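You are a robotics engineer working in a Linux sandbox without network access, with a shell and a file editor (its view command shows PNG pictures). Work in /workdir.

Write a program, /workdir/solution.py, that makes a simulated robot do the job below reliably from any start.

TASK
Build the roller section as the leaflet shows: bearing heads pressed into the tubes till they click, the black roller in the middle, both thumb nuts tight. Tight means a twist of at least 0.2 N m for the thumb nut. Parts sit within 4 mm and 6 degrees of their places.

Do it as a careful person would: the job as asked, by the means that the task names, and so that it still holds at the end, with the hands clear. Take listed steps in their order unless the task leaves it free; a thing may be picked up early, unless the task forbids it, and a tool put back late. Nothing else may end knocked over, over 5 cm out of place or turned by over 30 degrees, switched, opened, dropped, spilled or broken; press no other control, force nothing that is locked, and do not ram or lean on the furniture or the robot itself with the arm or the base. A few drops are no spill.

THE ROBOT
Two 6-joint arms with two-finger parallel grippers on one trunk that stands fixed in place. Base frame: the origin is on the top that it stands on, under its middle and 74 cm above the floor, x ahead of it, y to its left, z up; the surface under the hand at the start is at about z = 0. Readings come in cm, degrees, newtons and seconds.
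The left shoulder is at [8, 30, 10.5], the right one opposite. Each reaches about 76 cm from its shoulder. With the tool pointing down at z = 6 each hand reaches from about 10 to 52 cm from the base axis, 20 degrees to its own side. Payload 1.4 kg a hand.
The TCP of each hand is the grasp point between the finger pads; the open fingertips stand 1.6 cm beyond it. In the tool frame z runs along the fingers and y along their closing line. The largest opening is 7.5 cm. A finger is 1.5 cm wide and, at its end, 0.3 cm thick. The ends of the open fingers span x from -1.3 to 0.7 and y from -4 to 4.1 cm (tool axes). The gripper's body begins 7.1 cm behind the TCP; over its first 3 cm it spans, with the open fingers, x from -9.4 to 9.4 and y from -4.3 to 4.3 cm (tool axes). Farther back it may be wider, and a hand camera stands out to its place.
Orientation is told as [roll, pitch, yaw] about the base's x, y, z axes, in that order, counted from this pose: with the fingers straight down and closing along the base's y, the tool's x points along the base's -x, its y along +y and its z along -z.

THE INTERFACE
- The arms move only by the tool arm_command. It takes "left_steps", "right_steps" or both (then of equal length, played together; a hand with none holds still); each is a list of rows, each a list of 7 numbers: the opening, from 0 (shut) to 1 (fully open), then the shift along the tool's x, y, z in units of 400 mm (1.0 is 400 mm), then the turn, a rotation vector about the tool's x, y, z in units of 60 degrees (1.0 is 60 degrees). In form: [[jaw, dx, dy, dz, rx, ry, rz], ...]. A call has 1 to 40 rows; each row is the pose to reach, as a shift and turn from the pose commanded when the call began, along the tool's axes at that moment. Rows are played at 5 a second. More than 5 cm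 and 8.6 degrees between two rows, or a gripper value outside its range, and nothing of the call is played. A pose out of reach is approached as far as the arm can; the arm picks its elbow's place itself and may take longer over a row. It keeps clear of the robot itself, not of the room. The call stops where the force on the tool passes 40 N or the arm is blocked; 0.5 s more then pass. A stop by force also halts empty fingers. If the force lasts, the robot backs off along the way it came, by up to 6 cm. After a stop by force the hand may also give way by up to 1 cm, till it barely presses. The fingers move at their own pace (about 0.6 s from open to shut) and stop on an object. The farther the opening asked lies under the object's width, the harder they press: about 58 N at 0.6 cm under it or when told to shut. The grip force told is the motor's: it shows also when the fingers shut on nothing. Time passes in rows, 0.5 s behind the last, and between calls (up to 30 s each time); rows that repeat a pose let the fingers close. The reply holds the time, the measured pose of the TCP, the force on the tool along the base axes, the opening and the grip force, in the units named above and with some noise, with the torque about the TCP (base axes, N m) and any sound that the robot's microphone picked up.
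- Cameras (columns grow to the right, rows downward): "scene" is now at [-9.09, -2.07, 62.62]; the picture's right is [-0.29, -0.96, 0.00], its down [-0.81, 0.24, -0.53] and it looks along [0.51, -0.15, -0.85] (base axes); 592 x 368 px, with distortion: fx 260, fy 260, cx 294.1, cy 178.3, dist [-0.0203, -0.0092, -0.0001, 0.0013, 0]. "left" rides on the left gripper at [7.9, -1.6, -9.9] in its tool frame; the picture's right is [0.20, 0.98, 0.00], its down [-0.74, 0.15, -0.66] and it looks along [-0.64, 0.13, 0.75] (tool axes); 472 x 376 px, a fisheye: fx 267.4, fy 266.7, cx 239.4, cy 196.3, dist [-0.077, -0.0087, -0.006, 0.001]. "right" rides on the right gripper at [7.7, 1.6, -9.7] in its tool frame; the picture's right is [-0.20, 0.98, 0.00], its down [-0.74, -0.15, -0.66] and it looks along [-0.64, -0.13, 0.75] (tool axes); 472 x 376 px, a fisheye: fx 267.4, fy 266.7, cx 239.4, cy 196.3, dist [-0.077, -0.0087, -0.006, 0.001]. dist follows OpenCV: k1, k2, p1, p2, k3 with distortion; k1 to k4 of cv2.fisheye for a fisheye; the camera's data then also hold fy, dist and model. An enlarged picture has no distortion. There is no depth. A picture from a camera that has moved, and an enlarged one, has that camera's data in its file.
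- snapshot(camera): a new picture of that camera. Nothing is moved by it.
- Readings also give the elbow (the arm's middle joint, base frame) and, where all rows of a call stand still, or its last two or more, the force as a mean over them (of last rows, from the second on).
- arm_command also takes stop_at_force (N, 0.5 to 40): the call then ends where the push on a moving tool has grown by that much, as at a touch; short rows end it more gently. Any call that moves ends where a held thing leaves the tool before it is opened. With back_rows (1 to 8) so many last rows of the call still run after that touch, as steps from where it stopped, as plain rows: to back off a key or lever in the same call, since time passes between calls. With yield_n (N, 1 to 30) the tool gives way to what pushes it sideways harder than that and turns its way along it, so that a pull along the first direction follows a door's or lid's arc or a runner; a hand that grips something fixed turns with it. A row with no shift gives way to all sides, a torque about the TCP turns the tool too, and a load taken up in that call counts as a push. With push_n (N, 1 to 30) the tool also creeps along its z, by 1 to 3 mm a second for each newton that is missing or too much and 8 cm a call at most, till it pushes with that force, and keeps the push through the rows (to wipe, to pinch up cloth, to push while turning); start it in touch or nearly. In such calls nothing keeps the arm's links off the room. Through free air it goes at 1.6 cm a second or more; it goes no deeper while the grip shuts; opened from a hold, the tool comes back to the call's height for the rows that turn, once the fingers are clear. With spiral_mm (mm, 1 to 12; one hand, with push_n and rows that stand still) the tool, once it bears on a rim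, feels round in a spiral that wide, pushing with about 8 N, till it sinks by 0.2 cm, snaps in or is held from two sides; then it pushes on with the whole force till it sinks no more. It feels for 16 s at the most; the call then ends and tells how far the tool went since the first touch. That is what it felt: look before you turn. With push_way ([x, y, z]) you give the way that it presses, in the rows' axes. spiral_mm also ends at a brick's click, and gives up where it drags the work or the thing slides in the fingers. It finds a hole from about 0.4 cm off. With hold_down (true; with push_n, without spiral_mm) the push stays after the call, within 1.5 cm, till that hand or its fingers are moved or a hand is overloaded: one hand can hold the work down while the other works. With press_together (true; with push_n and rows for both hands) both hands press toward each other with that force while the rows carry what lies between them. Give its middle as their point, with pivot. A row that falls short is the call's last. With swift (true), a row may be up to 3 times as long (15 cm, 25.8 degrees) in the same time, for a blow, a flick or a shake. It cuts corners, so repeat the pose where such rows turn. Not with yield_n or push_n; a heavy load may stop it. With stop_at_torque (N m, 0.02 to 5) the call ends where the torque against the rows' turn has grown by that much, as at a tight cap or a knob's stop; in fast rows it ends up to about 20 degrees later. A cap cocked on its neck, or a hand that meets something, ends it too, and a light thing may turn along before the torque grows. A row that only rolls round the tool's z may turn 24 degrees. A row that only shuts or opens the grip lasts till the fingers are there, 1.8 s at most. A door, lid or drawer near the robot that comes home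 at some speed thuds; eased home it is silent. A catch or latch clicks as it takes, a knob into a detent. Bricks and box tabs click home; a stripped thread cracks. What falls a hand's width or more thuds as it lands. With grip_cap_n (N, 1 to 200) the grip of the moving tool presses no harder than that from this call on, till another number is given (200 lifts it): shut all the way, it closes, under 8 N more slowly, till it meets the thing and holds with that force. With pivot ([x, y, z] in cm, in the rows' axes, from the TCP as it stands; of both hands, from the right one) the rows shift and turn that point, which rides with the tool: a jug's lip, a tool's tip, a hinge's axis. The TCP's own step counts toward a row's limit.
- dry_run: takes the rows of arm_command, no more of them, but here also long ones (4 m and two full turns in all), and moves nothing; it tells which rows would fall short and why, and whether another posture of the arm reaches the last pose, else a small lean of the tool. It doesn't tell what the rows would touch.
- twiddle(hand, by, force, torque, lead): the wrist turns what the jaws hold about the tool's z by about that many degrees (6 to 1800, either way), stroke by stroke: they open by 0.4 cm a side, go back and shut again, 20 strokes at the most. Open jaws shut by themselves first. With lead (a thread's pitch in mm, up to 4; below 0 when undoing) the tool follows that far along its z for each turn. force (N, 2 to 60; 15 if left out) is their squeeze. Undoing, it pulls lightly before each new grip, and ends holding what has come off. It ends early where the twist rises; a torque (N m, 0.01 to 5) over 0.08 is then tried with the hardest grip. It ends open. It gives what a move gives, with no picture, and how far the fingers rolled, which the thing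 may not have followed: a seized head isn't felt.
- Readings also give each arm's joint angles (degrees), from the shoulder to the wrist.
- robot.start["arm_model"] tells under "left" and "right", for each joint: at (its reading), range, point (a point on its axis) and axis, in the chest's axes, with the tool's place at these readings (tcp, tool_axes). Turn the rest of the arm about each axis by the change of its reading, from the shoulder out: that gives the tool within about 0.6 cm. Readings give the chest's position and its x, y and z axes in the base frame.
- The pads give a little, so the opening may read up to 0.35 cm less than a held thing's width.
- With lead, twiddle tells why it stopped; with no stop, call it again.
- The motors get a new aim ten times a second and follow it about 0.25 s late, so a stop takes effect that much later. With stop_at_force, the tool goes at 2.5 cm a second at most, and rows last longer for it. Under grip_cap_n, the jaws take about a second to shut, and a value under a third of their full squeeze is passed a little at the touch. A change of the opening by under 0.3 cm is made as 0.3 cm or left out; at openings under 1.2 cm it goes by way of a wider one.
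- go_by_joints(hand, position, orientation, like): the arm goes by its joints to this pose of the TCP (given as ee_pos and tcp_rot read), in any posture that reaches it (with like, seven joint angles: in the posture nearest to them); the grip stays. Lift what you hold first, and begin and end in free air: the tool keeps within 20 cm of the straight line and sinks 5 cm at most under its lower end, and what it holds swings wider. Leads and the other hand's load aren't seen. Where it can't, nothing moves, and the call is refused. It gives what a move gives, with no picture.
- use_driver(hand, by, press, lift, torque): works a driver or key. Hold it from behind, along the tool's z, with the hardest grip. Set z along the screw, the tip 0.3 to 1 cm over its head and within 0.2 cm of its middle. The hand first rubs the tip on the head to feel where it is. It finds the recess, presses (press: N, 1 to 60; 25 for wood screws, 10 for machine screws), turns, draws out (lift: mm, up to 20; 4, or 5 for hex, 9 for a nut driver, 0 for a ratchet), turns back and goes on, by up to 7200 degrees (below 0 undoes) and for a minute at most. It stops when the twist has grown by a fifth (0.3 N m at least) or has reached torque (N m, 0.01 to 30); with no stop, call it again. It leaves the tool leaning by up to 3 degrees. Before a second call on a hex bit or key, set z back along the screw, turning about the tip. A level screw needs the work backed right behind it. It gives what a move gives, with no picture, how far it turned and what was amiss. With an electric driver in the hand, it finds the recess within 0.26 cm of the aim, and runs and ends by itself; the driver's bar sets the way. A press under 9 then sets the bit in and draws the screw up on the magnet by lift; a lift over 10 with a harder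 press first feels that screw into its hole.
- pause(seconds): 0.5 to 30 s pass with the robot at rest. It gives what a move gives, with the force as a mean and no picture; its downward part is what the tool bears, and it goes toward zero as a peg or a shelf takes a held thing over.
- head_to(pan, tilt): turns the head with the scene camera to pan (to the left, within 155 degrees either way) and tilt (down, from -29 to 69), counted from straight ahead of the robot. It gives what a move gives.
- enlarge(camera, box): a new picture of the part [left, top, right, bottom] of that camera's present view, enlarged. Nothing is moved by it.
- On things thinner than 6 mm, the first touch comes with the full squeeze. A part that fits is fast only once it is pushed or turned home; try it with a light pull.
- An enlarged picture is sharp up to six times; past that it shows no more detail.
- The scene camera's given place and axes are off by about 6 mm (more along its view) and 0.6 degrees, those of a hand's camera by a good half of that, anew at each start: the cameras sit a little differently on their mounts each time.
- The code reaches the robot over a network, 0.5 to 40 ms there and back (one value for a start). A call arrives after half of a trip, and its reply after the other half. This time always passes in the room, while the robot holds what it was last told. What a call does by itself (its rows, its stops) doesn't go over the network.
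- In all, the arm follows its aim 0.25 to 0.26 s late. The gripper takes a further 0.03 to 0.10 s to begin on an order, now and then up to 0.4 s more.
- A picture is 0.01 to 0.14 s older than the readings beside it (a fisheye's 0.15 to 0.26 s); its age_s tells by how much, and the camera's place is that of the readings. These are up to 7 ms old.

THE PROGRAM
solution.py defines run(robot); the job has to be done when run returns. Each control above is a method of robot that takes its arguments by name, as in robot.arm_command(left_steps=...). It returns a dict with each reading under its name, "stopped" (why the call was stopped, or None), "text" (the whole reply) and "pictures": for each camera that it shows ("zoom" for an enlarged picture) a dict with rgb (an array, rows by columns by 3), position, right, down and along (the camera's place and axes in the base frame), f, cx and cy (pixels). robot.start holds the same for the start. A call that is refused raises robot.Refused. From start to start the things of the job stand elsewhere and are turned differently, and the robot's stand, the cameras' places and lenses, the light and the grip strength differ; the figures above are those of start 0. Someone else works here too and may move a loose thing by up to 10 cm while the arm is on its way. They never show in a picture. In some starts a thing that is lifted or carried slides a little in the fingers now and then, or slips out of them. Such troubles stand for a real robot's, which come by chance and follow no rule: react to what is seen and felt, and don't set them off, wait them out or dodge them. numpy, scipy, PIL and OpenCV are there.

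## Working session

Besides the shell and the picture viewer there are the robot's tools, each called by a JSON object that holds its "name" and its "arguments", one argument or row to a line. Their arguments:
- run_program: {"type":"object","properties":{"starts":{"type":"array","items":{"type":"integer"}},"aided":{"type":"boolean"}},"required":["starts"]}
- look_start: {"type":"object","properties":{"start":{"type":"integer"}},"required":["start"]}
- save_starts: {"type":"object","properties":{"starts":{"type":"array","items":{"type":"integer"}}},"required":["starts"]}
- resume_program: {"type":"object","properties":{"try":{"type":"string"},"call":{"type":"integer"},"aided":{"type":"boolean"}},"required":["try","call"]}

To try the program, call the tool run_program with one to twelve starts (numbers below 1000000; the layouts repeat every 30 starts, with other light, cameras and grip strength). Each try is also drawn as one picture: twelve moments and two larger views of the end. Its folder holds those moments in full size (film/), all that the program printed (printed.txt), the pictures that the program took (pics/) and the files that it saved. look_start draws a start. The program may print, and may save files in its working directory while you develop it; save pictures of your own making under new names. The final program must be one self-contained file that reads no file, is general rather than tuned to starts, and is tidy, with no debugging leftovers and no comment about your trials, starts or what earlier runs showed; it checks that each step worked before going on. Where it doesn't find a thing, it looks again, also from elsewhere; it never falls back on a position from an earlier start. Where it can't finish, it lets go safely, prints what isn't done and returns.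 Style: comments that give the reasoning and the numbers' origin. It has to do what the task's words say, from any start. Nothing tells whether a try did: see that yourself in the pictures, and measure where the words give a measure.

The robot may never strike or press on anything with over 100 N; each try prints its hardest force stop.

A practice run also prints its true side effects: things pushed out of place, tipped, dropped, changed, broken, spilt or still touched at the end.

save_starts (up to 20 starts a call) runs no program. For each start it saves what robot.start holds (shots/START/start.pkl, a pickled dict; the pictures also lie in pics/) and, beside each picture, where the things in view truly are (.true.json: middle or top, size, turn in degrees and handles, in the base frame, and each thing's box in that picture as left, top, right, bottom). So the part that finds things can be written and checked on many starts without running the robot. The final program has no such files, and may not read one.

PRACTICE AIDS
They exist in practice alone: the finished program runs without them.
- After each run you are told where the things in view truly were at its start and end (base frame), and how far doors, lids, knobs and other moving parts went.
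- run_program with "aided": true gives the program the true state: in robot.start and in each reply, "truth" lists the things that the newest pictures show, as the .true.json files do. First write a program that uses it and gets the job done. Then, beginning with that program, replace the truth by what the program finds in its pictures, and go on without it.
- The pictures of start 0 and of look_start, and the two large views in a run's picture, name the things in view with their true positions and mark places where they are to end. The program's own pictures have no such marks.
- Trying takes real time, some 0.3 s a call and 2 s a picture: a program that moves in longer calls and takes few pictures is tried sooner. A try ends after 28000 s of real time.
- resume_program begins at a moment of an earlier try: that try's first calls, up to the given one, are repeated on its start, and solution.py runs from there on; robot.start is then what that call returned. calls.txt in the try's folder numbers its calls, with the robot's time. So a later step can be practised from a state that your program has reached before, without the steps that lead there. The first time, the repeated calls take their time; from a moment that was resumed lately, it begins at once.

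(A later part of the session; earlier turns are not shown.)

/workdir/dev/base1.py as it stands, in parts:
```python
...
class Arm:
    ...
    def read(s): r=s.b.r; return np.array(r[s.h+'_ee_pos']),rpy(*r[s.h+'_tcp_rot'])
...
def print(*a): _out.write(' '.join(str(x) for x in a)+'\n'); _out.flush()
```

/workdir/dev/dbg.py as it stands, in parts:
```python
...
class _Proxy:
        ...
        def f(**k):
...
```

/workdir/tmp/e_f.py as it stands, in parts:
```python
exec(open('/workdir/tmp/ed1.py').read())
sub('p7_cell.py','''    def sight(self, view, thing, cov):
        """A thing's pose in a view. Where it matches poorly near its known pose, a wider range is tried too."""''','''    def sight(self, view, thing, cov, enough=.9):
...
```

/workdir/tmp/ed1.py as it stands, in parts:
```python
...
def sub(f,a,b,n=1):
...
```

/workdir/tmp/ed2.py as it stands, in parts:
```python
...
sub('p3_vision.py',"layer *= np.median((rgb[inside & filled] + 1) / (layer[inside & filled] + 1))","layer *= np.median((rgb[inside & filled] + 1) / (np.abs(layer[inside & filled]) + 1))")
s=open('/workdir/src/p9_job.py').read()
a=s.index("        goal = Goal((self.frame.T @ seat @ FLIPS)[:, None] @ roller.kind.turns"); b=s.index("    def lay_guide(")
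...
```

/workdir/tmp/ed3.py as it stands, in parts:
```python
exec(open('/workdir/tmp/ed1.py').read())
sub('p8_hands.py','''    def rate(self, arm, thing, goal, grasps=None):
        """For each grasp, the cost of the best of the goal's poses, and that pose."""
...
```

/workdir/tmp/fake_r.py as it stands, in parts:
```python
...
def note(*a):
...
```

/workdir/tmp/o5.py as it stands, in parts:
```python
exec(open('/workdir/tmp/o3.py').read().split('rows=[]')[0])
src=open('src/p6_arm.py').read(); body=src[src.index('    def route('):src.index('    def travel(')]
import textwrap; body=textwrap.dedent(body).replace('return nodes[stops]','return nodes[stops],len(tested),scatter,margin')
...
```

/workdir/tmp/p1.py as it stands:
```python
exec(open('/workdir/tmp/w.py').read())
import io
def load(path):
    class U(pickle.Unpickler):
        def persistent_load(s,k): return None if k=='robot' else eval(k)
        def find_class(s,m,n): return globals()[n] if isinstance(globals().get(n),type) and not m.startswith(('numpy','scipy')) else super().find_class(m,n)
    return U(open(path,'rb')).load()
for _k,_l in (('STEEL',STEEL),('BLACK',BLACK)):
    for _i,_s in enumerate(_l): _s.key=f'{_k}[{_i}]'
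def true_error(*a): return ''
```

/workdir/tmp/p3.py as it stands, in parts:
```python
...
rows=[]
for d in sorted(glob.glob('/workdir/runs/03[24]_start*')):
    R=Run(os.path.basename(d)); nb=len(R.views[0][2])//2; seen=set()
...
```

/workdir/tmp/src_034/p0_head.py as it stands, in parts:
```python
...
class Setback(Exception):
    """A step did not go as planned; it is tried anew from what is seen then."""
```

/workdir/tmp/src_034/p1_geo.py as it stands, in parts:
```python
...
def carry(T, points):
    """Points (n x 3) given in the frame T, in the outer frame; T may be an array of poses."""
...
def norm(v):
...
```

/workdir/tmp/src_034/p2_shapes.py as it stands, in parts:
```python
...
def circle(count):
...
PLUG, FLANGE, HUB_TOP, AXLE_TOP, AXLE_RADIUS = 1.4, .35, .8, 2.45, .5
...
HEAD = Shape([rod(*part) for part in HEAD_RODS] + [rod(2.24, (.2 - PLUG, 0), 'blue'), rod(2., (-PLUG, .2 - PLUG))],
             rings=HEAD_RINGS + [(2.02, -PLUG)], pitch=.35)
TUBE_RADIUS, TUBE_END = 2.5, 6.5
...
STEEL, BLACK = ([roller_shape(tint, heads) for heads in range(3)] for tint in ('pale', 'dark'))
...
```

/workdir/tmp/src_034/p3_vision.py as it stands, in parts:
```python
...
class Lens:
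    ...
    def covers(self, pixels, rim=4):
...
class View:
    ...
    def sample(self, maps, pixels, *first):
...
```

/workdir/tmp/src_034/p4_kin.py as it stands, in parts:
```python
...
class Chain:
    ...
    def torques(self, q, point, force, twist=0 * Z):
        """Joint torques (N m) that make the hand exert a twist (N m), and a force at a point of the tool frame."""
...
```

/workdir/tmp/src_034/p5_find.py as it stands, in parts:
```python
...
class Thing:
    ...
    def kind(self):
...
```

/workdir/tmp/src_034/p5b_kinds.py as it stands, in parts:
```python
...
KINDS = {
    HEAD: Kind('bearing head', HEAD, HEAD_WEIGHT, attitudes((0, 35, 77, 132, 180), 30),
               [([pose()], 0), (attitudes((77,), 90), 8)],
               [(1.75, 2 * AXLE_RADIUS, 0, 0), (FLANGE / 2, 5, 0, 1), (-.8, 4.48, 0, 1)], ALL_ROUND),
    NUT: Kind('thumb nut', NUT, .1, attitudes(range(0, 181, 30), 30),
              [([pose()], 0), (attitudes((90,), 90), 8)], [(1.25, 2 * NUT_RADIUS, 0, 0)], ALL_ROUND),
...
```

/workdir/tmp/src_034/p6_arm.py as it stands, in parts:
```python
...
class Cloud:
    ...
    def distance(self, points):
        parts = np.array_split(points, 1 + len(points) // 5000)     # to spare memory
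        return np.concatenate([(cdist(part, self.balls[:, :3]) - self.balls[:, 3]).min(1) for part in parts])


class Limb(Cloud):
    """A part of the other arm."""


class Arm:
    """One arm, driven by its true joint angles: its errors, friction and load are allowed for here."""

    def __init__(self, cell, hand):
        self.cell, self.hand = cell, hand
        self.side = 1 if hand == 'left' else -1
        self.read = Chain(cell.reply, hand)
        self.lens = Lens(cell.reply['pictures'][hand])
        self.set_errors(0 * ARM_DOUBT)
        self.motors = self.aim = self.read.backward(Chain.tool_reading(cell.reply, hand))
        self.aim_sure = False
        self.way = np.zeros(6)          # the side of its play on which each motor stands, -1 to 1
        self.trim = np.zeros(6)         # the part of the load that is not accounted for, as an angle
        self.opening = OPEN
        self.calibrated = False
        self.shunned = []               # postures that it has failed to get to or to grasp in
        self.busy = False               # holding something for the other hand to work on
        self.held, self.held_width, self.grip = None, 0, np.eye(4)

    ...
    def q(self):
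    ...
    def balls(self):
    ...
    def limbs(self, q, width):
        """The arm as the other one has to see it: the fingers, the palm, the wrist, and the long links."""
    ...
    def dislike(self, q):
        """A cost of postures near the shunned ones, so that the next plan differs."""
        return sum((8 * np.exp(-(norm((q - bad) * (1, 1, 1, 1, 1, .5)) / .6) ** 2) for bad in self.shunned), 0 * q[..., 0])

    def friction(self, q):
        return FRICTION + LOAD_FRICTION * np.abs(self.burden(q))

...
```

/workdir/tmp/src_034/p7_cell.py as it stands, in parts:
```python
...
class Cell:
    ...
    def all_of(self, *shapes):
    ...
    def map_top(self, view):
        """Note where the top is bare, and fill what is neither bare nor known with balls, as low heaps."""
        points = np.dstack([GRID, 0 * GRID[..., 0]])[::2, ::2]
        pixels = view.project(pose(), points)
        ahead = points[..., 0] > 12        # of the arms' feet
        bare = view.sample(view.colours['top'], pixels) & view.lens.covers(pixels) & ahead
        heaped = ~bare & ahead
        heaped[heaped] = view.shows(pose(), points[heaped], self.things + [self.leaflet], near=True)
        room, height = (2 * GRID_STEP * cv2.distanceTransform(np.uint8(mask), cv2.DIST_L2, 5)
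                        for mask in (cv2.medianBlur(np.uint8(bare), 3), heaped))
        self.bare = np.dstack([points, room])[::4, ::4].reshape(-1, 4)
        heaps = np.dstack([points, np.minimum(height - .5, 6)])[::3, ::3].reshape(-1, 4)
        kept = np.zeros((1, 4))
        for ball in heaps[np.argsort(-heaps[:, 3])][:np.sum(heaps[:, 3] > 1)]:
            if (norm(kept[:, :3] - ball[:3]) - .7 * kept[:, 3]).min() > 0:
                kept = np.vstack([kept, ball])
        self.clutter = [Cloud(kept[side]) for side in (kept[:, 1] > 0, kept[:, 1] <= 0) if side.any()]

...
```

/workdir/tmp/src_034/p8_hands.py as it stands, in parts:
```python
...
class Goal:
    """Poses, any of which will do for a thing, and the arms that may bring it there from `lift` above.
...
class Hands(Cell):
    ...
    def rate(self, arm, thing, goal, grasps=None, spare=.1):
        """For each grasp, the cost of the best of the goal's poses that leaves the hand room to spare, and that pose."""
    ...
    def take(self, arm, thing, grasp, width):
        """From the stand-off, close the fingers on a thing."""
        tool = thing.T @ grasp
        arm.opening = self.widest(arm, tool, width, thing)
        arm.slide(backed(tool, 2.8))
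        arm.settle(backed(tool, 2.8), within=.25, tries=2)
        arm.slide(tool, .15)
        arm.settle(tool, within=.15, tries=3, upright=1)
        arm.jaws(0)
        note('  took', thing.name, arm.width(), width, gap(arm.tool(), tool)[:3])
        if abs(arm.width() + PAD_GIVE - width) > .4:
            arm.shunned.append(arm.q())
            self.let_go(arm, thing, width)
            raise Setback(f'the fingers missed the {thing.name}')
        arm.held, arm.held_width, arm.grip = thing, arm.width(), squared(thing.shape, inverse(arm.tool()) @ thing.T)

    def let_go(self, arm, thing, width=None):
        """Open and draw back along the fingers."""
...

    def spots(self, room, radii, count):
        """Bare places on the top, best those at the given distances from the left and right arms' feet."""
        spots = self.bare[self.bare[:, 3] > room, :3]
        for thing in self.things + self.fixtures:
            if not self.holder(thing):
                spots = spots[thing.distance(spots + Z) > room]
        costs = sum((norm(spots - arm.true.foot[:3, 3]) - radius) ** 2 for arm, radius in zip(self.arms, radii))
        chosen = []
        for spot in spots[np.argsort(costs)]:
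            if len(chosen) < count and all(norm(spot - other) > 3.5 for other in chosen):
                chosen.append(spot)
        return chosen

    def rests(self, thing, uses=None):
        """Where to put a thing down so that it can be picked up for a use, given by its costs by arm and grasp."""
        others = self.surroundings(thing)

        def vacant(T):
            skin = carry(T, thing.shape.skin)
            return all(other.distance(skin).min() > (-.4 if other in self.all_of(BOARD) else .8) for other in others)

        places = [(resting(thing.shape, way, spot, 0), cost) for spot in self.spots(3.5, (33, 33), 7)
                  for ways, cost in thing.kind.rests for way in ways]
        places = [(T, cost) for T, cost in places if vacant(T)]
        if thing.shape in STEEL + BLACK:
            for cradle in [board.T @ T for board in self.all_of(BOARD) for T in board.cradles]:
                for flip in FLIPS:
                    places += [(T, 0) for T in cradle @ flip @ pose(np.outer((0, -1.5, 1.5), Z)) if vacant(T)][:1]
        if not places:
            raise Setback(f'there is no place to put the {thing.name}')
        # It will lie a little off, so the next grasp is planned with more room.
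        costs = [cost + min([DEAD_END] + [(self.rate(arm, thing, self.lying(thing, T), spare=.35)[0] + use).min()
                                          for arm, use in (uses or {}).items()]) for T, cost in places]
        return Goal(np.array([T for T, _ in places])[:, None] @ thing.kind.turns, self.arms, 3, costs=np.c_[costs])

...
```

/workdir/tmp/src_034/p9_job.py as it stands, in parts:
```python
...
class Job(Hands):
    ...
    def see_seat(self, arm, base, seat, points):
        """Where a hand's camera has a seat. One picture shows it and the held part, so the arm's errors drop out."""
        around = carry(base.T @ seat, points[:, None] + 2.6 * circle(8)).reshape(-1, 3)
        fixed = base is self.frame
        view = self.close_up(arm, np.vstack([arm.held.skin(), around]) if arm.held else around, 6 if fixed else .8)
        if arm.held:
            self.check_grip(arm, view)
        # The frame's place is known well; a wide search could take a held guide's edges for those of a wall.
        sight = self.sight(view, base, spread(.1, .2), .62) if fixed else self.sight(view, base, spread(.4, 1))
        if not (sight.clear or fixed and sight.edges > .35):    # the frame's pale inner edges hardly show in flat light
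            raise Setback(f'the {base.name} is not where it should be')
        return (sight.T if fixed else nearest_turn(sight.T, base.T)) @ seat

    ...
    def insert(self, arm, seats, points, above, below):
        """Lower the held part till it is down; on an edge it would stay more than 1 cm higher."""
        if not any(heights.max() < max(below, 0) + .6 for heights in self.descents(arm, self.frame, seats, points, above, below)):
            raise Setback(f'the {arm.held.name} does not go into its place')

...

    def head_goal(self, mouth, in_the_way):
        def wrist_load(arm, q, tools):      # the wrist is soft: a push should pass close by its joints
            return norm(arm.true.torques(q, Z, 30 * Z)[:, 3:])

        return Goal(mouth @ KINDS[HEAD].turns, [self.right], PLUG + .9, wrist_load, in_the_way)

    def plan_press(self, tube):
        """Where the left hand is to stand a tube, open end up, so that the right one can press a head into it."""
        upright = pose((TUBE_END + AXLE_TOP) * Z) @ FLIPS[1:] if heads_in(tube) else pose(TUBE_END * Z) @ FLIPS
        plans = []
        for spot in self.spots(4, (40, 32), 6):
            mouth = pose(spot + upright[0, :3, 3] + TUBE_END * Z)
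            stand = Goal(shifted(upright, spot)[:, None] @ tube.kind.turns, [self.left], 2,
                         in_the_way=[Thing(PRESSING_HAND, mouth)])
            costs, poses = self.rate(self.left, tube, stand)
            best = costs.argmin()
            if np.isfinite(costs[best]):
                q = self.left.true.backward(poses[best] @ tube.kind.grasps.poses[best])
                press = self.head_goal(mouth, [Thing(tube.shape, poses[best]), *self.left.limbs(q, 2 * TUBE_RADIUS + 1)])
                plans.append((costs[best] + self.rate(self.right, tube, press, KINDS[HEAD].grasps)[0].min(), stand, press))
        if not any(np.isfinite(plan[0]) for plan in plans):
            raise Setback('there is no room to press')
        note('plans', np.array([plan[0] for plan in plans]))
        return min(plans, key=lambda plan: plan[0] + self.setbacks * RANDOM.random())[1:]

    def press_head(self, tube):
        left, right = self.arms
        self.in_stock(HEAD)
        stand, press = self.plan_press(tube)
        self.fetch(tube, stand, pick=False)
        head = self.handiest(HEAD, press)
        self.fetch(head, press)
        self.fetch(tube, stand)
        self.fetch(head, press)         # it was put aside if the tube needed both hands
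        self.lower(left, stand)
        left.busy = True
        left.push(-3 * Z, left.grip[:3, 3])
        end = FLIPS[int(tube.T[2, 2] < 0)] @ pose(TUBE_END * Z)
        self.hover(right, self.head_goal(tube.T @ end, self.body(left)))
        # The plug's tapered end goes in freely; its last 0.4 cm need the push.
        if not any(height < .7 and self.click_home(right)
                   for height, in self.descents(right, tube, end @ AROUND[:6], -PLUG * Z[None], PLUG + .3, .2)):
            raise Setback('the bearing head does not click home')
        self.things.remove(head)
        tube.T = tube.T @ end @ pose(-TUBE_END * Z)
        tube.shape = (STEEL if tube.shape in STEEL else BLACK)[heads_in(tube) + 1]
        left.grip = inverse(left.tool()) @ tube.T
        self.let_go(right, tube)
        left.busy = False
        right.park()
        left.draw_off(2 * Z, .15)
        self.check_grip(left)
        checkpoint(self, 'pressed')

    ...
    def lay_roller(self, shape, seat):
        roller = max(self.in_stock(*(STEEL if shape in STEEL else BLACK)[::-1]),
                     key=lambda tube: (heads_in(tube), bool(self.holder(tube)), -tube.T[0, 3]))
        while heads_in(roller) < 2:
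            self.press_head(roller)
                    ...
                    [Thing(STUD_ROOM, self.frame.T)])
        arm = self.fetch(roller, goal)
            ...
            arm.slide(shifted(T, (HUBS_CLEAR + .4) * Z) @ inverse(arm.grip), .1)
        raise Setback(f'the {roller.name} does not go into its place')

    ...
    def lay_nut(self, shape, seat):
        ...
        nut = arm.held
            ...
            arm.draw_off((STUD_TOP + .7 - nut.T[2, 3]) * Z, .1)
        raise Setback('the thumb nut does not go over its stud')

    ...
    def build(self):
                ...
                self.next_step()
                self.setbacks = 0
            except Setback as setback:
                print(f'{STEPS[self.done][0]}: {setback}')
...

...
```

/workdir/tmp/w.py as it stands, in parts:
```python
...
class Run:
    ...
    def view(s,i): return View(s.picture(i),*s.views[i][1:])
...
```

```bash
cd /workdir; cat tmp/ed1.py; python - <<'E'
exec(open('/workdir/tmp/ed1.py').read())
sub('p6_arm.py','''for part in parts])


class Limb''','''for part in parts])

    def leeway(self, eyes, points):
        """For each eye, by how much its lines of sight to some points miss the balls."""
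        centres, least = self.balls[:, :3] - eyes[:, None], np.inf
        for way in points[:, None, None] - eyes[:, None]:
            along = np.clip(np.sum(centres * way, -1) / norm(way) ** 2, 0, 1)
            least = np.minimum(least, (norm(along[..., None] * way - centres) - self.balls[:, 3]).min(1))
        return least


class Limb''')
sub('p6_arm.py','''# postures that it has failed to get to or to grasp in''','''# postures that it has failed to get to or to work in''')
sub('p6_arm.py','''        return sum((8 * np.exp(''','''        return sum((5 * np.exp(''')
sub('p6_arm.py','''    def friction(self, q):''','''    def failure(self, why):
        self.shunned.append(self.q())
        return Setback(why)

    def friction(self, q):''')
sub('p8_hands.py','''            arm.shunned.append(arm.q())
            self.let_go(arm, thing, width)
            raise Setback(f'the fingers missed''','''            self.let_go(arm, thing, width)
            raise arm.failure(f'the fingers missed''')
sub('p7_cell.py','''        ahead = points[..., 0] > 12        # of the arms' feet
        bare = view.sample(view.colours['top'], pixels) & view.lens.covers(pixels) & ahead
        heaped = ~bare & ahead
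''','''        bare = view.sample(view.colours['top'], pixels) & view.lens.covers(pixels) & (points[..., 0] > 8)
        heaped = ~bare & (points[..., 0] > 12)      # the arms' feet reach that far
''')
sub('p9_job.py','''    def head_goal(self, mouth, in_the_way):
        def wrist_load(arm, q, tools):      # the wrist is soft: a push should pass close by its joints
            return norm(arm.true.torques(q, Z, 30 * Z)[:, 3:])

        return Goal(mouth @ KINDS[HEAD].turns, [self.right], PLUG + .9, wrist_load, in_the_way)
''','''    def head_goal(self, mouth, limbs, *in_the_way):
        """The right hand's goal over a tube's mouth, while the left arm's limbs hold the tube."""
        def drawback(arm, q, tools):
            # The wrist is soft, so the push should pass close by its joints; 3 N m bend it by 17 degrees.
            load = norm(arm.true.torques(q, Z, 30 * Z)[:, 3:])
            # The rim's width in the picture tells its distance, so the left hand may hide neither side of it.
            eyes, rim = (tools @ arm.true.mount)[:, :3, 3] + PLUG * Z, carry(mouth, (TUBE_RADIUS + .5) * circle(12))
            leeway = np.minimum(*(limb.leeway(eyes, rim) for limb in limbs[:2]))
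            return load + 2 * np.maximum(load - 3, 0) ** 2 + 8 * np.maximum(.7 - leeway, 0) ** 2

        return Goal(mouth @ KINDS[HEAD].turns, [self.right], PLUG + .9, drawback, [*limbs, *in_the_way])
''')
sub('p9_job.py','''self.head_goal(mouth, [Thing(tube.shape, poses[best]), *self.left.limbs(q, 2 * TUBE_RADIUS + 1)])''','''self.head_goal(mouth, self.left.limbs(q, 2 * TUBE_RADIUS + .2), Thing(tube.shape, poses[best]))''')
sub('p9_job.py','''self.spots(4, (40, 32), 6)''','''self.spots(TUBE_RADIUS + .8, (40, 32), 10)''')
sub('p9_job.py','''raise Setback(f'the {base.name} is not where''','''raise arm.failure(f'the {base.name} is not where''')
sub('p9_job.py','''raise Setback(f'the {arm.held.name} does not go''','''raise arm.failure(f'the {arm.held.name} does not go''')
sub('p9_job.py','''raise Setback('the bearing head does not click''','''raise right.failure('the bearing head does not click''')
sub('p9_job.py','''raise Setback(f'the {roller.name} does not go''','''raise arm.failure(f'the {roller.name} does not go''')
sub('p9_job.py','''raise Setback('the thumb nut does not go over''','''raise arm.failure('the thumb nut does not go over''')
sub('p9_job.py','''                self.setbacks = 0
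''','''                self.setbacks, self.left.shunned, self.right.shunned = 0, [], []
''')
sub('p9_job.py','''        note('plans', np.array([plan[0] for plan in plans]))''','''        note('plans', np.array([plan[0] for plan in plans]), [plan[2].poses[0][:2, 3].tolist() for plan in plans])''')
E
cat > tmp/p2.py <<'E'
exec(open('/workdir/tmp/p1.py').read())
for name in sys.argv[1:]:
    R=Run(name); cks=sorted(glob.glob(R.dir+'/ck*.pkl'),key=lambda f:int(f.split('ck')[-1][:-4])); c=load(cks[1]); c.reply=dict(c.reply)
    i=[i for i,v in enumerate(R.views) if isinstance(v[0]['rgb'],str)][0]; v=R.view(i); v.T=c.scene; c.map_top(v)
    tube=min(c.all_of(STEEL[0]),key=lambda t:t.T[0,3]); print(name,c.frame.T[:2,3])
    for sh in STEEL[:2]:
        tube.shape=sh; t=time.time(); stand,press=c.plan_press(tube)
        k,T=c.rate(c.left,tube,stand); b=k.argmin(); tl=T[b]@tube.kind.grasps.poses[b]
        k2,T2=c.rate(c.right,tube,press,KINDS[HEAD].grasps); b2=k2.argmin(); tr=T2[b2]@KINDS[HEAD].grasps.poses[b2]
        print('    ',press.poses[0][:3,3],'L %.1f'%k[b],tl[:3,2],tl[2,3].round(1),'R %.1f'%k2[b2],tr[:3,2],'cpu %.0f'%(time.time()-t))
E
OMP_NUM_THREADS=1 python tmp/p2.py 034_start66 034_start74 034_start78 032_start45 034_start60 034_start61
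```

```text
import re
def sub(f,a,b,n=1):
    p=f'/workdir/src/{f}'; s=open(p).read(); assert s.count(a)>=1,(f,a); assert n==0 or s.count(a)==n,(f,a,s.count(a)); open(p,'w').write(s.replace(a,b))
034_start66 [28.74 -6.76]
plans [ 6.55  8.61  5.81  9.56  7.85 11.6    inf] [[14.0, -7.0], [14.0, 3.0], [14.0, -11.0], [16.0, 7.0], [14.0, -15.0], [46.0, -9.0], [16.0, -19.0]]
     [ 14. -11.  13.] L 2.0 [-0.   -0.98 -0.17] 9.5 R 3.8 [ 0.09  0.33 -0.94] cpu 2
plans [ 4.27  5.48  4.54  9.15  9.17  6.82  5.89  4.94  9.12 10.59] [[14.0, -7.0], [14.0, 3.0], [14.0, -11.0], [44.0, -5.0], [44.0, -1.0], [16.0, 7.0], [14.0, -15.0], [46.0, -9.0], [16.0, -19.0], [16.0, 11.0]]
     [14.   -7.   15.45] L 0.7 [ 0.24 -0.91 -0.34] 7.4 R 3.6 [ 0.    0.5  -0.87] cpu 2
034_start74 [ 25.29 -12.45]
plans [7.01 7.43 8.69 7.86 6.55 9.54 6.57 9.28] [[12.0, -3.0], [12.0, -7.0], [14.0, 1.0], [20.0, 3.0], [12.0, -11.0], [16.0, 5.0], [12.0, 5.0], [20.0, 7.0]]
     [ 12. -11.  13.] L 2.0 [ 0.   -0.98 -0.17] 9.5 R 4.6 [ 0.13  0.48 -0.87] cpu 2
plans [4.87 5.03 5.16 4.98 5.75 5.61 6.06 5.97 6.37 9.87] [[12.0, -3.0], [12.0, -7.0], [14.0, 1.0], [20.0, 3.0], [12.0, -11.0], [16.0, 5.0], [12.0, 5.0], [20.0, 7.0], [42.0, -5.0], [42.0, -1.0]]
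     [12.   -3.   15.45] L 1.3 [-0.24 -0.91 -0.34] 7.4 R 3.6 [ 0.25  0.43 -0.87] cpu 2
034_start78 [26.18  2.36]
plans [6.8  6.76 7.74 7.35 7.67 8.3  7.83 7.62 8.85] [[18.0, -11.0], [12.0, -9.0], [14.0, -13.0], [42.0, -1.0], [18.0, -15.0], [42.0, 3.0], [20.0, -19.0], [46.0, -3.0], [14.0, -17.0]]
     [12. -9. 13.] L 2.9 [ 0.   -0.98 -0.17] 9.5 R 3.9 [ 0.13  0.48 -0.87] cpu 2
plans [ 4.61  5.38  5.89  5.16  6.14  6.6   7.43 10.56  5.16  9.22] [[18.0, -11.0], [12.0, -9.0], [14.0, -13.0], [42.0, -1.0], [18.0, -15.0], [42.0, 3.0], [20.0, -19.0], [42.0, 7.0], [46.0, -3.0], [14.0, -17.0]]
     [ 18.   -11.    15.45] L 0.2 [ 0.25 -0.95 -0.17] 10.4 R 4.4 [ 0.25  0.43 -0.87] cpu 1
032_start45 [ 27.65 -12.94]
plans [ 6.86  7.22  8.21  8.83  7.76  6.58 10.21  7.4   9.59] [[22.0, -1.0], [18.0, -1.0], [14.0, -3.0], [14.0, 1.0], [20.0, 3.0], [12.0, -11.0], [16.0, 5.0], [12.0, 5.0], [20.0, 7.0]]
     [ 12. -11.  13.] L 2.2 [-0.   -0.98 -0.17] 9.5 R 4.4 [ 0.13  0.48 -0.87] cpu 2
plans [4.6  4.79 4.89 5.32 5.45 5.54 5.76 5.93 6.08 5.6 ] [[22.0, -1.0], [18.0, -1.0], [14.0, -3.0], [14.0, 1.0], [20.0, 3.0], [12.0, -11.0], [16.0, 5.0], [12.0, 5.0], [20.0, 7.0], [42.0, -7.0]]
     [22.   -1.   15.45] L 1.0 [ 0.66 -0.66 -0.34] 7.4 R 3.6 [ 0.13  0.48 -0.87] cpu 2
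034_start60 [39.24 -7.12]
plans [5.18 5.67 5.36 6.52 4.54 6.48 6.7  4.87 5.51 8.13] [[24.0, -5.0], [24.0, -1.0], [20.0, -5.0], [20.0, -1.0], [24.0, -9.0], [16.0, -5.0], [16.0, -1.0], [20.0, -9.0], [12.0, -5.0], [12.0, -1.0]]
     [24. -9. 13.] L 1.9 [ 0.49 -0.85 -0.17] 9.5 R 2.6 [ 0.09  0.33 -0.94] cpu 3
plans [3.6  3.97 3.85 4.31 3.44 4.21 4.47 3.74 4.65 4.49] [[24.0, -5.0], [24.0, -1.0], [20.0, -5.0], [20.0, -1.0], [24.0, -9.0], [16.0, -5.0], [16.0, -1.0], [20.0, -9.0], [12.0, -5.0], [12.0, -1.0]]
     [24.   -9.   15.45] L 0.2 [ 0.49 -0.85 -0.17] 10.4 R 3.2 [ 0.24  0.24 -0.94] cpu 2
034_start61 [ 31.75 -12.58]
plans [6.98 5.23 6.83 7.06 6.79 8.34 6.64 7.79 5.89 9.43] [[18.0, -3.0], [18.0, -7.0], [14.0, -3.0], [16.0, 1.0], [14.0, -7.0], [12.0, 1.0], [16.0, -11.0], [16.0, 5.0], [12.0, -11.0], [12.0, 5.0]]
     [18. -7. 13.] L 2.3 [ 0.   -0.98 -0.17] 9.5 R 2.9 [ 0.17  0.3  -0.94] cpu 2
plans [4.61 4.1  4.72 4.93 4.27 5.19 4.25 5.59 4.84 6.08] [[18.0, -3.0], [18.0, -7.0], [14.0, -3.0], [16.0, 1.0], [14.0, -7.0], [12.0, 1.0], [16.0, -11.0], [16.0, 5.0], [12.0, -11.0], [12.0, 5.0]]
     [18.   -7.   15.45] L 0.5 [ 0.   -0.98 -0.17] 10.4 R 3.6 [ 0.35  0.35 -0.87] cpu 2
```

```bash
cd /workdir; python - <<'E'
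exec(open('/workdir/tmp/ed1.py').read())
sub('p9_job.py','''self.spots(TUBE_RADIUS + .8, (40, 32), 10)''','''self.spots((40, 32), 10)''')
sub('p8_hands.py','''self.spots(3.5, (33, 33), 7)''','''self.spots((33, 33), 7)''')
sub('p8_hands.py','''def spots(self, room, radii, count):''','''def spots(self, radii, count, room=TUBE_RADIUS + 1):''')
E
OMP_NUM_THREADS=1 python tmp/p2.py 034_start66 034_start74 | grep -v plans; (OMP_NUM_THREADS=1 python tmp/fake.py 6 14 15 > tmp/fk1.txt &  OMP_NUM_THREADS=1 python tmp/fake.py 18 8 1 > tmp/fk2.txt; wait); cat tmp/fk1.txt tmp/fk2.txt; ./mk.sh dev/x0.py
```

```text
034_start66 [28.74 -6.76]
     [14. -9. 13.] L 2.5 [-0.25 -0.95 -0.17] 9.5 R 4.3 [ 0.09  0.33 -0.94] cpu 2
     [14.   -9.   15.45] L 0.7 [ 0.24 -0.91 -0.34] 7.4 R 3.6 [ 0.13  0.48 -0.87] cpu 1
034_start74 [ 25.29 -12.45]
     [ 12. -11.  13.] L 2.0 [ 0.   -0.98 -0.17] 9.5 R 4.6 [ 0.13  0.48 -0.87] cpu 2
     [12.   -3.   15.45] L 1.3 [-0.24 -0.91 -0.34] 7.4 R 3.6 [ 0.25  0.43 -0.87] cpu 2
6 ok sim 878 cpu 49 mem 128 | ^Rh1 ^Lt2 vLt2 vRh4 | vLt3 ^Rh1 ^Lt2 vLt1 vRh3 vLt3 ^Lt2 vLt1 | | ^Rh1 ^Lt2 vLt2 vRh2 | vLt2 ^Rh1 ^Lt1 vLt1 vRh3 vLt2 ^Lt1 vLt0 | | ^Rh1 ^Lt2 vLt2 vRh2 | vLt2 ^Rh1 ^Lt2 vLt1 vRh4 vLt2 ^Lt1 vLt0 | PR1.4 PR1.3 PR1.2 ^Rg2 vRg1 | PL1.3 PL1.0 PL1.0 ^Rg2 vRg1 | ^Ln4 vLn3 ^Ld30 @R244/0 @R244/0 | ^Ln2 vLn2 ^Ld10 @L244/0 @L244/0 |
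14 ok sim 871 cpu 53 mem 200 | ^Rh1 ^Lt4 vLt3 vRh3 | vLt9 ^Rh1 ^Lt3 vLt2 vRh3 vLt4 ^Rt1 vRt1 | | ^Rh1 ^Lt1 vLt2 vRh1 | vLt3 ^Rh1 ^Lt3 vLt0 vRh3 vLt4 ^Rt1 vRt1 | | ^Rh1 ^Lt2 vLt2 vRh1 | vLt3 ^Rh1 ^Lt3 vLt0 vRh3 vLt4 | PR2.1 PR1.4 PR1.4 ^Rg2 vRg1 | PR1.1 PR1.1 PR1.2 ^Rg2 vRg1 | ^Ln2 vLn2 ^Ld20 @R252/0 @R252/0 | ^Ln5 vLn4 ^Ld40 @R244/0 @R244/0 |
15 ok sim 916 cpu 46 mem 200 | ^Rh1 ^Lt4 vLt1 vRh4 | vLt9 ^Rh1 ^Lt4 vLt2 vRh3 vLt4 ^Lt2 vLt1 | | ^Rh1 ^Lt1 vLt2 vRh2 | vLt5 ^Rh1 ^Lt2 vLt2 vRh3 vLt1 ^Rt1 vRt1 | | ^Rh1 ^Lt1 vLt2 vRh2 | vLt5 ^Rh1 ^Lt2 vLt2 vRh3 vLt1 ^Rt1 vRt1 | PR1.5 PR1.4 PR1.9 ^Rg2 vRg1 | PR1.6 PL1.1 PL1.0 ^Rg2 vRg1 | ^Rn3 vRn3 ^Rd30 @R244/0 @R244/0 | ^Ln2 vLn2 ^Ld20 @R244/0 @R244/0 |
18 ok sim 848 cpu 57 mem 198 | ^Rh1 ^Lt1 vLt4 vRh2 | vLt2 ^Rh1 ^Lt2 vLt0 vRh3 vLt2 ^Lt2 vLt0 | | ^Rh1 ^Lt1 vLt1 vRh4 | vLt2 ^Rh1 ^Lt2 vLt0 vRh3 vLt2 ^Lt2 vLt0 | | ^Rh1 ^Lt1 vLt4 vRh3 | vLt2 ^Rh1 ^Lt2 vLt0 vRh3 vLt3 | PR1.2 PR1.1 PR1.0 ^Rg2 vRg1 | PL1.2 PL1.1 PL1.0 ^Rg3 vRg2 | ^Ln2 vLn2 ^Ld20 @R244/0 @R244/0 | ^Ln5 vLn4 ^Ld40 @L244/0 @L244/0 |
8 ok sim 930 cpu 46 mem 198 | ^Rh1 ^Lt4 vLt3 vRh3 | vLt7 ^Rh1 ^Lt2 vLt1 vRh3 vLt2 ^Rt1 vRt1 | | ^Rh1 ^Lt1 vLt2 vRh2 | vLt3 ^Rh1 ^Lt2 vLt1 vRh3 vLt3 ^Rt1 vRt1 | | ^Rh1 ^Lt2 vLt2 vRh2 | vLt3 ^Rh1 ^Lt3 vLt1 vRh3 vLt2 ^Rt1 vRt0 | PR1.5 PR1.3 PR1.4 ^Rg2 vRg1 | PL1.8 PR1.2 PL1.0 ^Rg2 vRg1 | ^Rn3 vRn3 ^Rd30 @R244/0 @R244/0 | ^Ln2 vLn2 ^Ld20 @R240/0 @R240/0 |
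1 ok sim 971 cpu 55 mem 264 | ^Lt0 vLt12 ^Rh1 ^Lt3 vLt3 vRh3 | vLt32 ^Rt1 vRt31 ^Lt6 vLt11 ^Rh1 ^Lt3 vLt1 vRh3 vLt8 ^Rt1 vRt1 | | ^Rh1 ^Lt1 vLt2 vRh2 | vLt4 ^Rh1 ^Lt2 vLt1 vRh3 vLt2 ^Rt1 vRt0 | | ^Rh1 ^Lt2 vLt2 vRh2 | vLt4 ^Rh2 ^Lt2 vLt1 vRh4 vLt4 | PR1.3 PR1.2 PR1.1 ^Rg2 vRg1 | PR2.3 PR1.1 PR1.1 ^Rg3 vRg2 | ^Rn3 vRn2 ^Rd20 @R244/0 @R244/0 | ^Ln2 vLn2 ^Ld20 @R244/0 @R244/0 |
2428 solution.py
```

{"name": "run_program", "arguments": {
  "starts": [66,74,78,75,68],
  "aided": true
}}

```text
start 66: the program ran to its end; ended at 1868 s after 1094 calls; force stops 0; side effects: none; picture: runs/035_start66/film.png
truly, at the start (base frame, cm): roller frame middle [28.5, -6.9, 4.4], turned -81.0 degrees; steel roller tube middle [40.8, 14.0, 3.7], turned 0.0 degrees; rubber roller tube middle [24.8, 14.0, 3.7], turned 0.0 degrees; steel roller tube middle [32.8, 14.0, 3.7], turned 0.0 degrees; side guide middle [33.0, -40.7, 2.4], turned -90.0 degrees; side guide middle [35.4, -52.1, 1.2], turned -90.0 degrees; bearing head middle [44.0, -26.9, 3.1], turned 3.0 degrees; bearing head middle [40.1, -35.2, 3.1], turned -111.0 degrees; bearing head middle [33.0, -25.7, 3.1], turned 90.0 degrees; bearing head middle [33.0, -33.5, 3.1], turned 90.0 degrees; bearing head middle [19.8, -23.2, 3.1], turned 176.0 degrees; bearing head middle [25.0, -33.5, 3.1], turned 90.0 degrees; thumb nut middle [27.9, 32.7, 2.1], turned -146.0 degrees; thumb nut middle [28.4, 26.5, 2.1], turned 66.0 degrees; bearing board middle [32.5, -35.5, 0.6], turned -90.0 degrees; tube board middle [32.5, 19.5, 1.8], turned -90.0 degrees
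truly, at the end (base frame, cm): roller frame middle [28.5, -6.9, 4.4], turned -81.0 degrees; steel roller tube middle [21.1, -8.1, 4.1], turned 9.0 degrees; rubber roller tube middle [28.5, -6.9, 4.1], turned -171.0 degrees; steel roller tube middle [36.0, -5.8, 4.1], turned -171.0 degrees; side guide middle [27.3, 1.3, 6.2], turned -81.0 degrees; side guide middle [29.8, -15.1, 6.2], turned -81.0 degrees; bearing head middle [34.9, 1.2, 4.1], turned 9.0 degrees; bearing head middle [37.1, -12.7, 4.1], turned 9.0 degrees; bearing head middle [27.5, 0.0, 4.1], turned 9.0 degrees; bearing head middle [29.6, -13.9, 4.1], turned -171.0 degrees; bearing head middle [22.3, -15.0, 4.1], turned 9.0 degrees; bearing head middle [20.0, -1.1, 4.1], turned 9.0 degrees; thumb nut middle [33.5, -14.4, 8.3], turned 75.0 degrees; thumb nut middle [23.6, 0.6, 8.3], turned -15.0 degrees; orange wiper middle [30.2, 45.7, 1.9], its own corners [[20.3, 43.6, 2.6], [21.5, 51.3, 0.1], [40.1, 55.6, 0.1], [27.3, 41.2, 1.0]], 28% lying open
The roller section is built.

start 74: the program ran to its end; ended at 2088 s after 1216 calls; force stops 0; side effects: none; picture: runs/035_start74/film.png
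truly, at the start (base frame, cm): roller frame middle [25.7, -12.8, 4.4], turned 174.0 degrees; steel roller tube middle [46.0, 10.2, 3.7], turned 3.0 degrees; rubber roller tube middle [30.1, 9.4, 3.7], turned 3.0 degrees; steel roller tube middle [38.0, 9.8, 3.7], turned 3.0 degrees; side guide middle [38.0, -45.7, 2.4], turned -90.0 degrees; side guide middle [34.7, -55.8, 2.1], turned -68.0 degrees; bearing head middle [48.2, -30.9, 3.1], turned -180.0 degrees; bearing head middle [46.0, -38.5, 3.1], turned 90.0 degrees; bearing head middle [38.0, -30.7, 3.1], turned 90.0 degrees; bearing head middle [38.0, -38.5, 3.1], turned 90.0 degrees; bearing head middle [26.4, -30.0, 3.1], turned 138.0 degrees; bearing head middle [30.0, -38.5, 3.1], turned 90.0 degrees; thumb nut middle [23.0, 22.9, 1.3], turned 101.0 degrees; thumb nut middle [36.5, 21.0, 2.1], turned 7.0 degrees; orange wiper middle [35.2, 40.7, 1.9], its own corners [[25.3, 38.6, 2.6], [26.5, 46.3, 0.1], [45.1, 50.6, 0.1], [32.3, 36.2, 1.0]], 28% lying open; tube board middle [37.4, 15.3, 1.8], turned -87.0 degrees
truly, at the end (base frame, cm): roller frame middle [25.7, -12.8, 4.4], turned 174.0 degrees; steel roller tube middle [26.4, -5.3, 4.1], turned -95.0 degrees; rubber roller tube middle [25.8, -12.8, 4.1], turned 84.0 degrees; steel roller tube middle [24.9, -20.2, 4.1], turned -96.0 degrees; side guide middle [17.5, -11.9, 6.2], turned -6.0 degrees; side guide middle [33.9, -13.5, 6.2], turned -6.0 degrees; bearing head middle [31.9, -20.9, 4.1], turned -96.0 degrees; bearing head middle [18.7, -12.1, 4.1], turned 83.0 degrees; bearing head middle [32.8, -13.5, 4.1], turned 84.0 degrees; bearing head middle [17.9, -19.5, 4.1], turned 84.0 degrees; bearing head middle [33.4, -6.0, 4.1],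 turned -95.0 degrees; bearing head middle [19.4, -4.6, 4.1], turned -96.0 degrees; thumb nut middle [34.2, -9.8, 8.3], turned -101.0 degrees; thumb nut middle [17.2, -15.7, 8.3], turned -101.0 degrees
the black roller: the right arm stopped: stopped in row 9 (right hand): the held thing left the tool; the commanded pose is now the measured one
the black roller: the right arm stopped: stopped in row 21 (right hand): the held thing left the tool; the commanded pose is now the measured one
The roller section is built.

start 78: the program ran to its end; ended at 1916 s after 1126 calls; force stops 0; side effects: none; picture: runs/035_start78/film.png
truly, at the start (base frame, cm): roller frame middle [25.9, 1.4, 4.4], turned 91.0 degrees; steel roller tube middle [45.8, 24.0, 3.7], turned 0.0 degrees; rubber roller tube middle [29.8, 24.0, 3.7], turned 0.0 degrees; steel roller tube middle [37.8, 24.0, 3.7], turned 0.0 degrees; side guide middle [41.1, -31.3, 2.4], turned -88.0 degrees; side guide middle [38.0, -36.2, 2.4], turned -90.0 degrees; bearing head middle [46.0, -15.7, 3.1], turned 90.0 degrees; bearing head middle [46.0, -23.5, 3.1], turned 90.0 degrees; bearing head middle [38.0, -15.7, 3.1], turned 90.0 degrees; bearing head middle [38.0, -23.5, 3.1], turned 90.0 degrees; bearing head middle [23.3, -14.3, 2.7], turned 13.0 degrees; bearing head middle [30.0, -23.5, 3.1], turned 90.0 degrees; thumb nut middle [23.4, 41.2, 1.1], turned 175.0 degrees; thumb nut middle [30.5, 34.5, 2.1], turned 90.0 degrees; tube board middle [37.5, 29.5, 1.8], turned -90.0 degrees; bearing board middle [37.5, -25.5, 0.6], turned -90.0 degrees
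truly, at the end (base frame, cm): roller frame middle [25.9, 1.4, 4.4], turned 91.0 degrees; steel roller tube middle [18.4, 1.2, 4.1], turned 1.0 degrees; rubber roller tube middle [25.8, 1.4, 4.1], turned -179.0 degrees; steel roller tube middle [33.4, 1.5, 4.1], turned -178.0 degrees; side guide middle [26.0, -6.8, 6.2], turned -89.0 degrees; side guide middle [25.7, 9.7, 6.2], turned -89.0 degrees; bearing head middle [33.6, -5.5, 4.1], turned -179.0 degrees; bearing head middle [25.7, 8.4, 4.1], turned 1.0 degrees; bearing head middle [26.0, -5.7, 4.1], turned -179.0 degrees; bearing head middle [33.2, 8.6, 4.1], turned 2.0 degrees; bearing head middle [18.6, -5.8, 4.1], turned 1.0 degrees; bearing head middle [18.2, 8.3, 4.1], turned 1.0 degrees; thumb nut middle [21.9, 9.6, 8.3], turned 133.0 degrees; thumb nut middle [29.8, -6.7, 8.3], turned -23.0 degrees; orange wiper middle [35.2, 55.7, 1.9], its own corners [[25.3, 53.6, 2.6], [26.5, 61.3, 0.1], [45.1, 65.6, 0.1], [32.3, 51.2, 1.0]], 28% lying open
the second steel roller: the fingers missed the bearing head
The roller section is built.

start 75: the program ran to its end; ended at 1989 s after 1165 calls; force stops 0; side effects: none; picture: runs/035_start75/film.png
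truly, at the start (base frame, cm): roller frame middle [28.0, -13.2, 4.4], turned 103.0 degrees; steel roller tube middle [46.6, 8.9, 3.7], turned 2.0 degrees; rubber roller tube middle [30.6, 8.5, 3.7], turned 1.0 degrees; steel roller tube middle [38.6, 8.7, 3.7], turned 2.0 degrees; side guide middle [37.7, -45.9, 2.4], turned -91.0 degrees; side guide middle [37.6, -51.4, 2.4], turned -91.0 degrees; bearing head middle [49.3, -30.0, 3.1], turned 18.0 degrees; bearing head middle [46.5, -41.2, 3.1], turned 3.0 degrees; bearing head middle [40.4, -31.6, 3.1], turned 87.0 degrees; bearing head middle [37.8, -38.7, 3.1], turned 89.0 degrees; bearing head middle [30.0, -30.7, 3.1], turned 89.0 degrees; bearing head middle [30.0, -40.3, 3.1], turned -17.0 degrees; thumb nut middle [26.5, 26.9, 2.1], turned 148.0 degrees; thumb nut middle [30.9, 19.0, 2.1], turned 92.0 degrees; orange wiper middle [35.2, 40.7, 1.9], its own corners [[25.3, 38.6, 2.6], [26.5, 46.3, 0.1], [45.1, 50.6, 0.1], [32.3, 36.2, 1.0]], 28% lying open; tube board middle [38.1, 14.2, 1.8], turned -88.0 degrees
truly, at the end (base frame, cm): roller frame middle [28.0, -13.2, 4.4], turned 103.0 degrees; steel roller tube middle [20.7, -14.9, 4.1], turned -167.0 degrees; rubber roller tube middle [28.0, -13.2, 4.1], turned -167.0 degrees; steel roller tube middle [35.3, -11.6, 4.1], turned 13.0 degrees; side guide middle [29.9, -21.3, 6.2], turned -77.0 degrees; side guide middle [26.1, -5.2, 6.2], turned -77.0 degrees; bearing head middle [26.5, -6.4, 4.1], turned 13.0 degrees; bearing head middle [36.9, -18.4, 4.1], turned 13.0 degrees; bearing head middle [29.6, -20.1, 4.1], turned -167.0 degrees; bearing head middle [33.8, -4.7, 4.1], turned 13.0 degrees; bearing head middle [19.1, -8.1, 4.1],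 turned 13.0 degrees; bearing head middle [22.4, -21.8, 4.1], turned 13.0 degrees; thumb nut middle [22.5, -6.1, 8.3], turned 39.0 degrees; thumb nut middle [33.5, -20.3, 8.3], turned 2.0 degrees
the second steel roller: the left arm stopped: stopped in row 8 (left hand): the held thing left the tool; the commanded pose is now the measured one
The roller section is built.

start 68: the program ran to its end; ended at 2014 s after 1161 calls; force stops 0; side effects: none; picture: runs/035_start68/film.png
truly, at the start (base frame, cm): roller frame middle [31.5, -13.0, 4.4], turned -90.0 degrees; steel roller tube middle [41.9, 8.8, 3.7], turned -1.0 degrees; rubber roller tube middle [25.9, 9.1, 3.7], turned -1.0 degrees; steel roller tube middle [33.9, 8.9, 3.7], turned -1.0 degrees; side guide middle [33.0, -45.7, 2.4], turned -90.0 degrees; side guide middle [35.0, -55.4, 2.2], turned 117.0 degrees; bearing head middle [41.0, -30.7, 3.1], turned 90.0 degrees; bearing head middle [41.0, -38.5, 3.1], turned 90.0 degrees; bearing head middle [33.2, -25.8, 2.7], turned 50.0 degrees; bearing head middle [33.0, -38.5, 3.1], turned 90.0 degrees; bearing head middle [23.5, -29.2, 3.1], turned 43.0 degrees; bearing head middle [25.0, -38.5, 3.1], turned 90.0 degrees; thumb nut middle [22.0, 24.4, 2.1], turned -32.0 degrees; thumb nut middle [35.6, 21.6, 2.1], turned -71.0 degrees; bearing board middle [32.5, -40.5, 0.6], turned -90.0 degrees; orange wiper middle [30.2, 40.7, 1.9], its own corners [[20.3, 38.6, 2.6], [21.5, 46.3, 0.1], [40.1, 50.6, 0.1], [27.3, 36.2, 1.0]], 28% lying open
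truly, at the end (base frame, cm): roller frame middle [31.5, -13.0, 4.4], turned -90.0 degrees; steel roller tube middle [24.0, -13.0, 4.1], turned 0.0 degrees; rubber roller tube middle [31.5, -13.1, 4.1], turned -180.0 degrees; steel roller tube middle [39.0, -13.1, 4.1], turned 0.0 degrees; side guide middle [31.4, -21.3, 6.2], turned -90.0 degrees; side guide middle [31.6, -4.8, 6.2], turned 90.0 degrees; bearing head middle [39.0, -6.1, 4.1], turned 180.0 degrees; bearing head middle [31.5, -6.0, 4.1], turned 0.0 degrees; bearing head middle [24.0, -20.1, 4.1], turned 180.0 degrees; bearing head middle [38.9, -20.2, 4.1], turned 180.0 degrees; bearing head middle [24.0, -6.0, 4.1], turned 0.0 degrees; bearing head middle [31.4, -20.1, 4.1], turned 180.0 degrees; thumb nut middle [35.2, -21.2, 8.3], turned -131.0 degrees; thumb nut middle [27.8, -4.8, 8.3], turned -173.0 degrees; orange wiper middle [30.2, 40.7, 1.9], its own corners [[20.3, 38.6, 2.6], [21.5, 46.3, 0.1], [40.1, 50.6, 0.1], [27.3, 36.2, 1.0]], 28% lying open
the second steel roller: the left arm stopped: stopped in row 8 (left hand): the held thing left the tool; the commanded pose is now the measured one
The roller section is built.
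```

```bash
cd /workdir; f(){ awk -F'[][|]' -v a=$2 -v b=$3 '$2>=a && $2<=b' runs/035_start$1/out.txt | grep -v settle | grep -v 'stops so far: [0-9]*$' | grep -v 'sight \(thumb\|frame\)'| cut -c1-220; }; n=$(grep -m1 'SETBACK' runs/035_start78/out.txt | sed 's/\[//;s/|.*//'); f 78 $((n-25)) $((n+45)); for d in runs/035_start*; do echo "$d $(grep -c 'descent bearing' $d/out.txt) descents | $(grep 'hover right bearing' $d/out.txt | sed 's/.*bearing head //' | awk '{gsub(/[][]/," "); if ($4>11) printf "%.0f,%.0f:%.2f ",$2,$3,$10}') | $(grep -c REFUSED $d/out.txt) refused"; done; sed -i 's/03\[24\]_start/035_start/; s/^print(r\[np.isin.*//' tmp/p3.py; OMP_NUM_THREADS=1 python tmp/p3.py
```

```text
[458|794]   push 18 [ 16.16 -11.17  12.92] [-0.1, 1.6, 15.7] 0
[459|796]   > arm_command heard: snap
[459|796]   push 24 [ 16.1  -11.31  12.57] [-1.3, -0.2, 20.7] 1
[466|812]   sight steel tube 0.65 0.63 70 [-0.06  0.1  -0.11] 0.61 err[0.39 0.45 1.07] t1
[466|812] CHECKPOINT pressed
[466|812] plans [ 4.79  5.99  6.44  5.39  6.97  7.25  5.13  6.24 12.28  6.16] [[16.0, -11.0], [18.0, -15.0], [14.0, -15.0], [44.0, -3.0], [44.0, 1.0], [20.0, -19.0], [46.0, -7.0], [44.0, 5.0], [16.0, -19.0], [48.0, -3.0]
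[466|812] hover left steel tube 2.52 [30.2  24.5   3.78] [-0.01 -1.    0.01] [ 0.01  0.15 -0.99]
[469|822]   sight steel tube 0.90 0.70 78 [-0.03 -0.05 -0.04] 0.22 err[ 0.36 -0.57  0.15] t89
[474|831] pick right bearing head [ 23.54 -13.78   2.7 ] 0.96 4.59 [-0.5   0.    2.62] [ 0.5   0.   -0.87]
[477|839]   sight bearing head 0.97 0.96 152 [ 0.02 -0.08 -0.17] 0.70 err[ 0.26  0.44 -0.16] t32
[480|844]   took bearing head 2.22 1.00 [ 0.07  0.03 -0.08]
[483|849] SETBACK the fingers missed the bearing head
[499|868]   sight steel tube 0.82 0.90 178 [ 0.32 -0.04  0.  ] 0.40 err[ 0.36 -0.71  0.07] t90
[499|868]   sight side guide 0.98 1.00 182 [-0.13  0.08  0.15] 0.23 err[0.09 0.5  0.21] t0
[499|868]   sight side guide 0.97 1.00 182 [-0.12  0.09  0.15] 0.15 err[0.11 0.5  0.19] t0
[499|868]   sight bearing head 0.86 0.94 143 [ 0.11  0.07 -0.31] 2.36 err[ 0.49  0.41 -0.46] t30
[499|868] plans [ 5.12  6.35  6.86  5.39  6.97  7.56  5.13  6.24 12.85  6.16] [[16.0, -11.0], [18.0, -15.0], [14.0, -15.0], [44.0, -3.0], [44.0, 1.0], [20.0, -19.0], [46.0, -7.0], [44.0, 5.0], [16.0, -19.0], [48.0, -3.0]
[499|868] pick right bearing head [ 23.56 -13.86   2.54] 2.86 3.62 [-0.5   0.    2.62] [ 0.5   0.   -0.87]
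[502|884]   sight bearing head 0.97 0.96 151 [-0.08  0.2   0.16] 2.47 err[0.29 0.53 0.01] t30
[506|889]   took bearing head 0.89 1.00 [-0.03  0.06  0.02]
[509|893]   sight bearing head 0.96 0.96 134 [ 0.05 -0.05  0.11] 0.08 err[0.26 0.51 0.16] t30
[509|893] pick left steel tube [30.14 23.34  3.78] 0.97 1.52 [ 0.   0.  -1.5] [-0.98  0.    0.17]
[512|899]   sight steel tube 0.77 0.82 116 [0.37 0.   0.09] 1.06 err[ 0.42 -0.66  0.14] t90
[516|905]   took steel tube 4.92 5.00 [-0.04 -0.04  0.02]
[519|909]   sight steel tube 0.93 0.62 79 [ 0.03  0.05 -0.1 ] 1.54 err[ 0.37 -0.56  0.19] t93
[519|909] hover left steel tube 1.31 [46.   -7.    8.95] [ 0. -0. -1.] [ 0.   -0.98 -0.2 ]
[522|918]   sight steel tube 0.82 0.69 80 [-0.04  0.02  0.02] 0.22 err[ 0.28  0.51 -1.11] t178
[527|928] hover right bearing head 2.88 [45.98 -6.96 15.33] [0.01 0.01 1.  ] [ 0.43  0.24 -0.87]
runs/035_start66 6 descents | 14,-9:-0.94 14,-9:-0.87 16,5:-0.94 14,-9:-0.87 16,5:-0.94 14,-9:-0.95  | 0 refused
runs/035_start68 6 descents | 14,-7:-0.94 14,-7:-0.87 16,9:-0.95 16,-1:-0.94 16,-1:-0.94 16,-1:-0.80  | 0 refused
runs/035_start74 6 descents | 12,-11:-0.87 12,-3:-0.87 14,1:-0.94 12,-3:-0.87 12,5:-0.87 42,-7:-0.87  | 0 refused
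runs/035_start75 6 descents | 16,9:-0.88 20,-1:-0.87 16,-1:-0.94 20,-1:-0.87 16,-1:-0.94 20,-1:-0.87  | 0 refused
runs/035_start78 6 descents | 16,-11:-0.87 16,-11:-0.87 16,-11:-0.87 16,-11:-0.87 16,-11:-0.88 46,-7:-0.87  | 0 refused
-0.5 0 0 2 shares [0.   0.17 0.17] edges 0.75 0.74 count 60.0 shift 0.12 0.16
0 0.3 0 3 shares [0.   0.17 0.17] edges 0.76 0.69 count 64.0 shift 0.14 0.18
0 0.3 1 2 shares [0.   0.17 0.17] edges 0.66 0.63 count 63.0 shift 0.07 0.12
0.3 0.6 0 1 shares [0.   0.08 0.17] edges 0.7 0.7 count 63.0 shift 0.15 0.15
0.6 1 0 8 shares [0. 0. 0.] edges 0.71 0.65 count 65.0 shift 0.13 0.22
0.6 1 1 5 shares [0. 0. 0.] edges 0.73 0.67 count 64.0 shift 0.11 0.13
1 9 0 8 shares [0. 0. 0.] edges 0.74 0.68 count 64.0 shift 0.09 0.22
1 9 1 4 shares [0. 0. 0.] edges 0.77 0.74 count 65.0 shift 0.14 0.22
```

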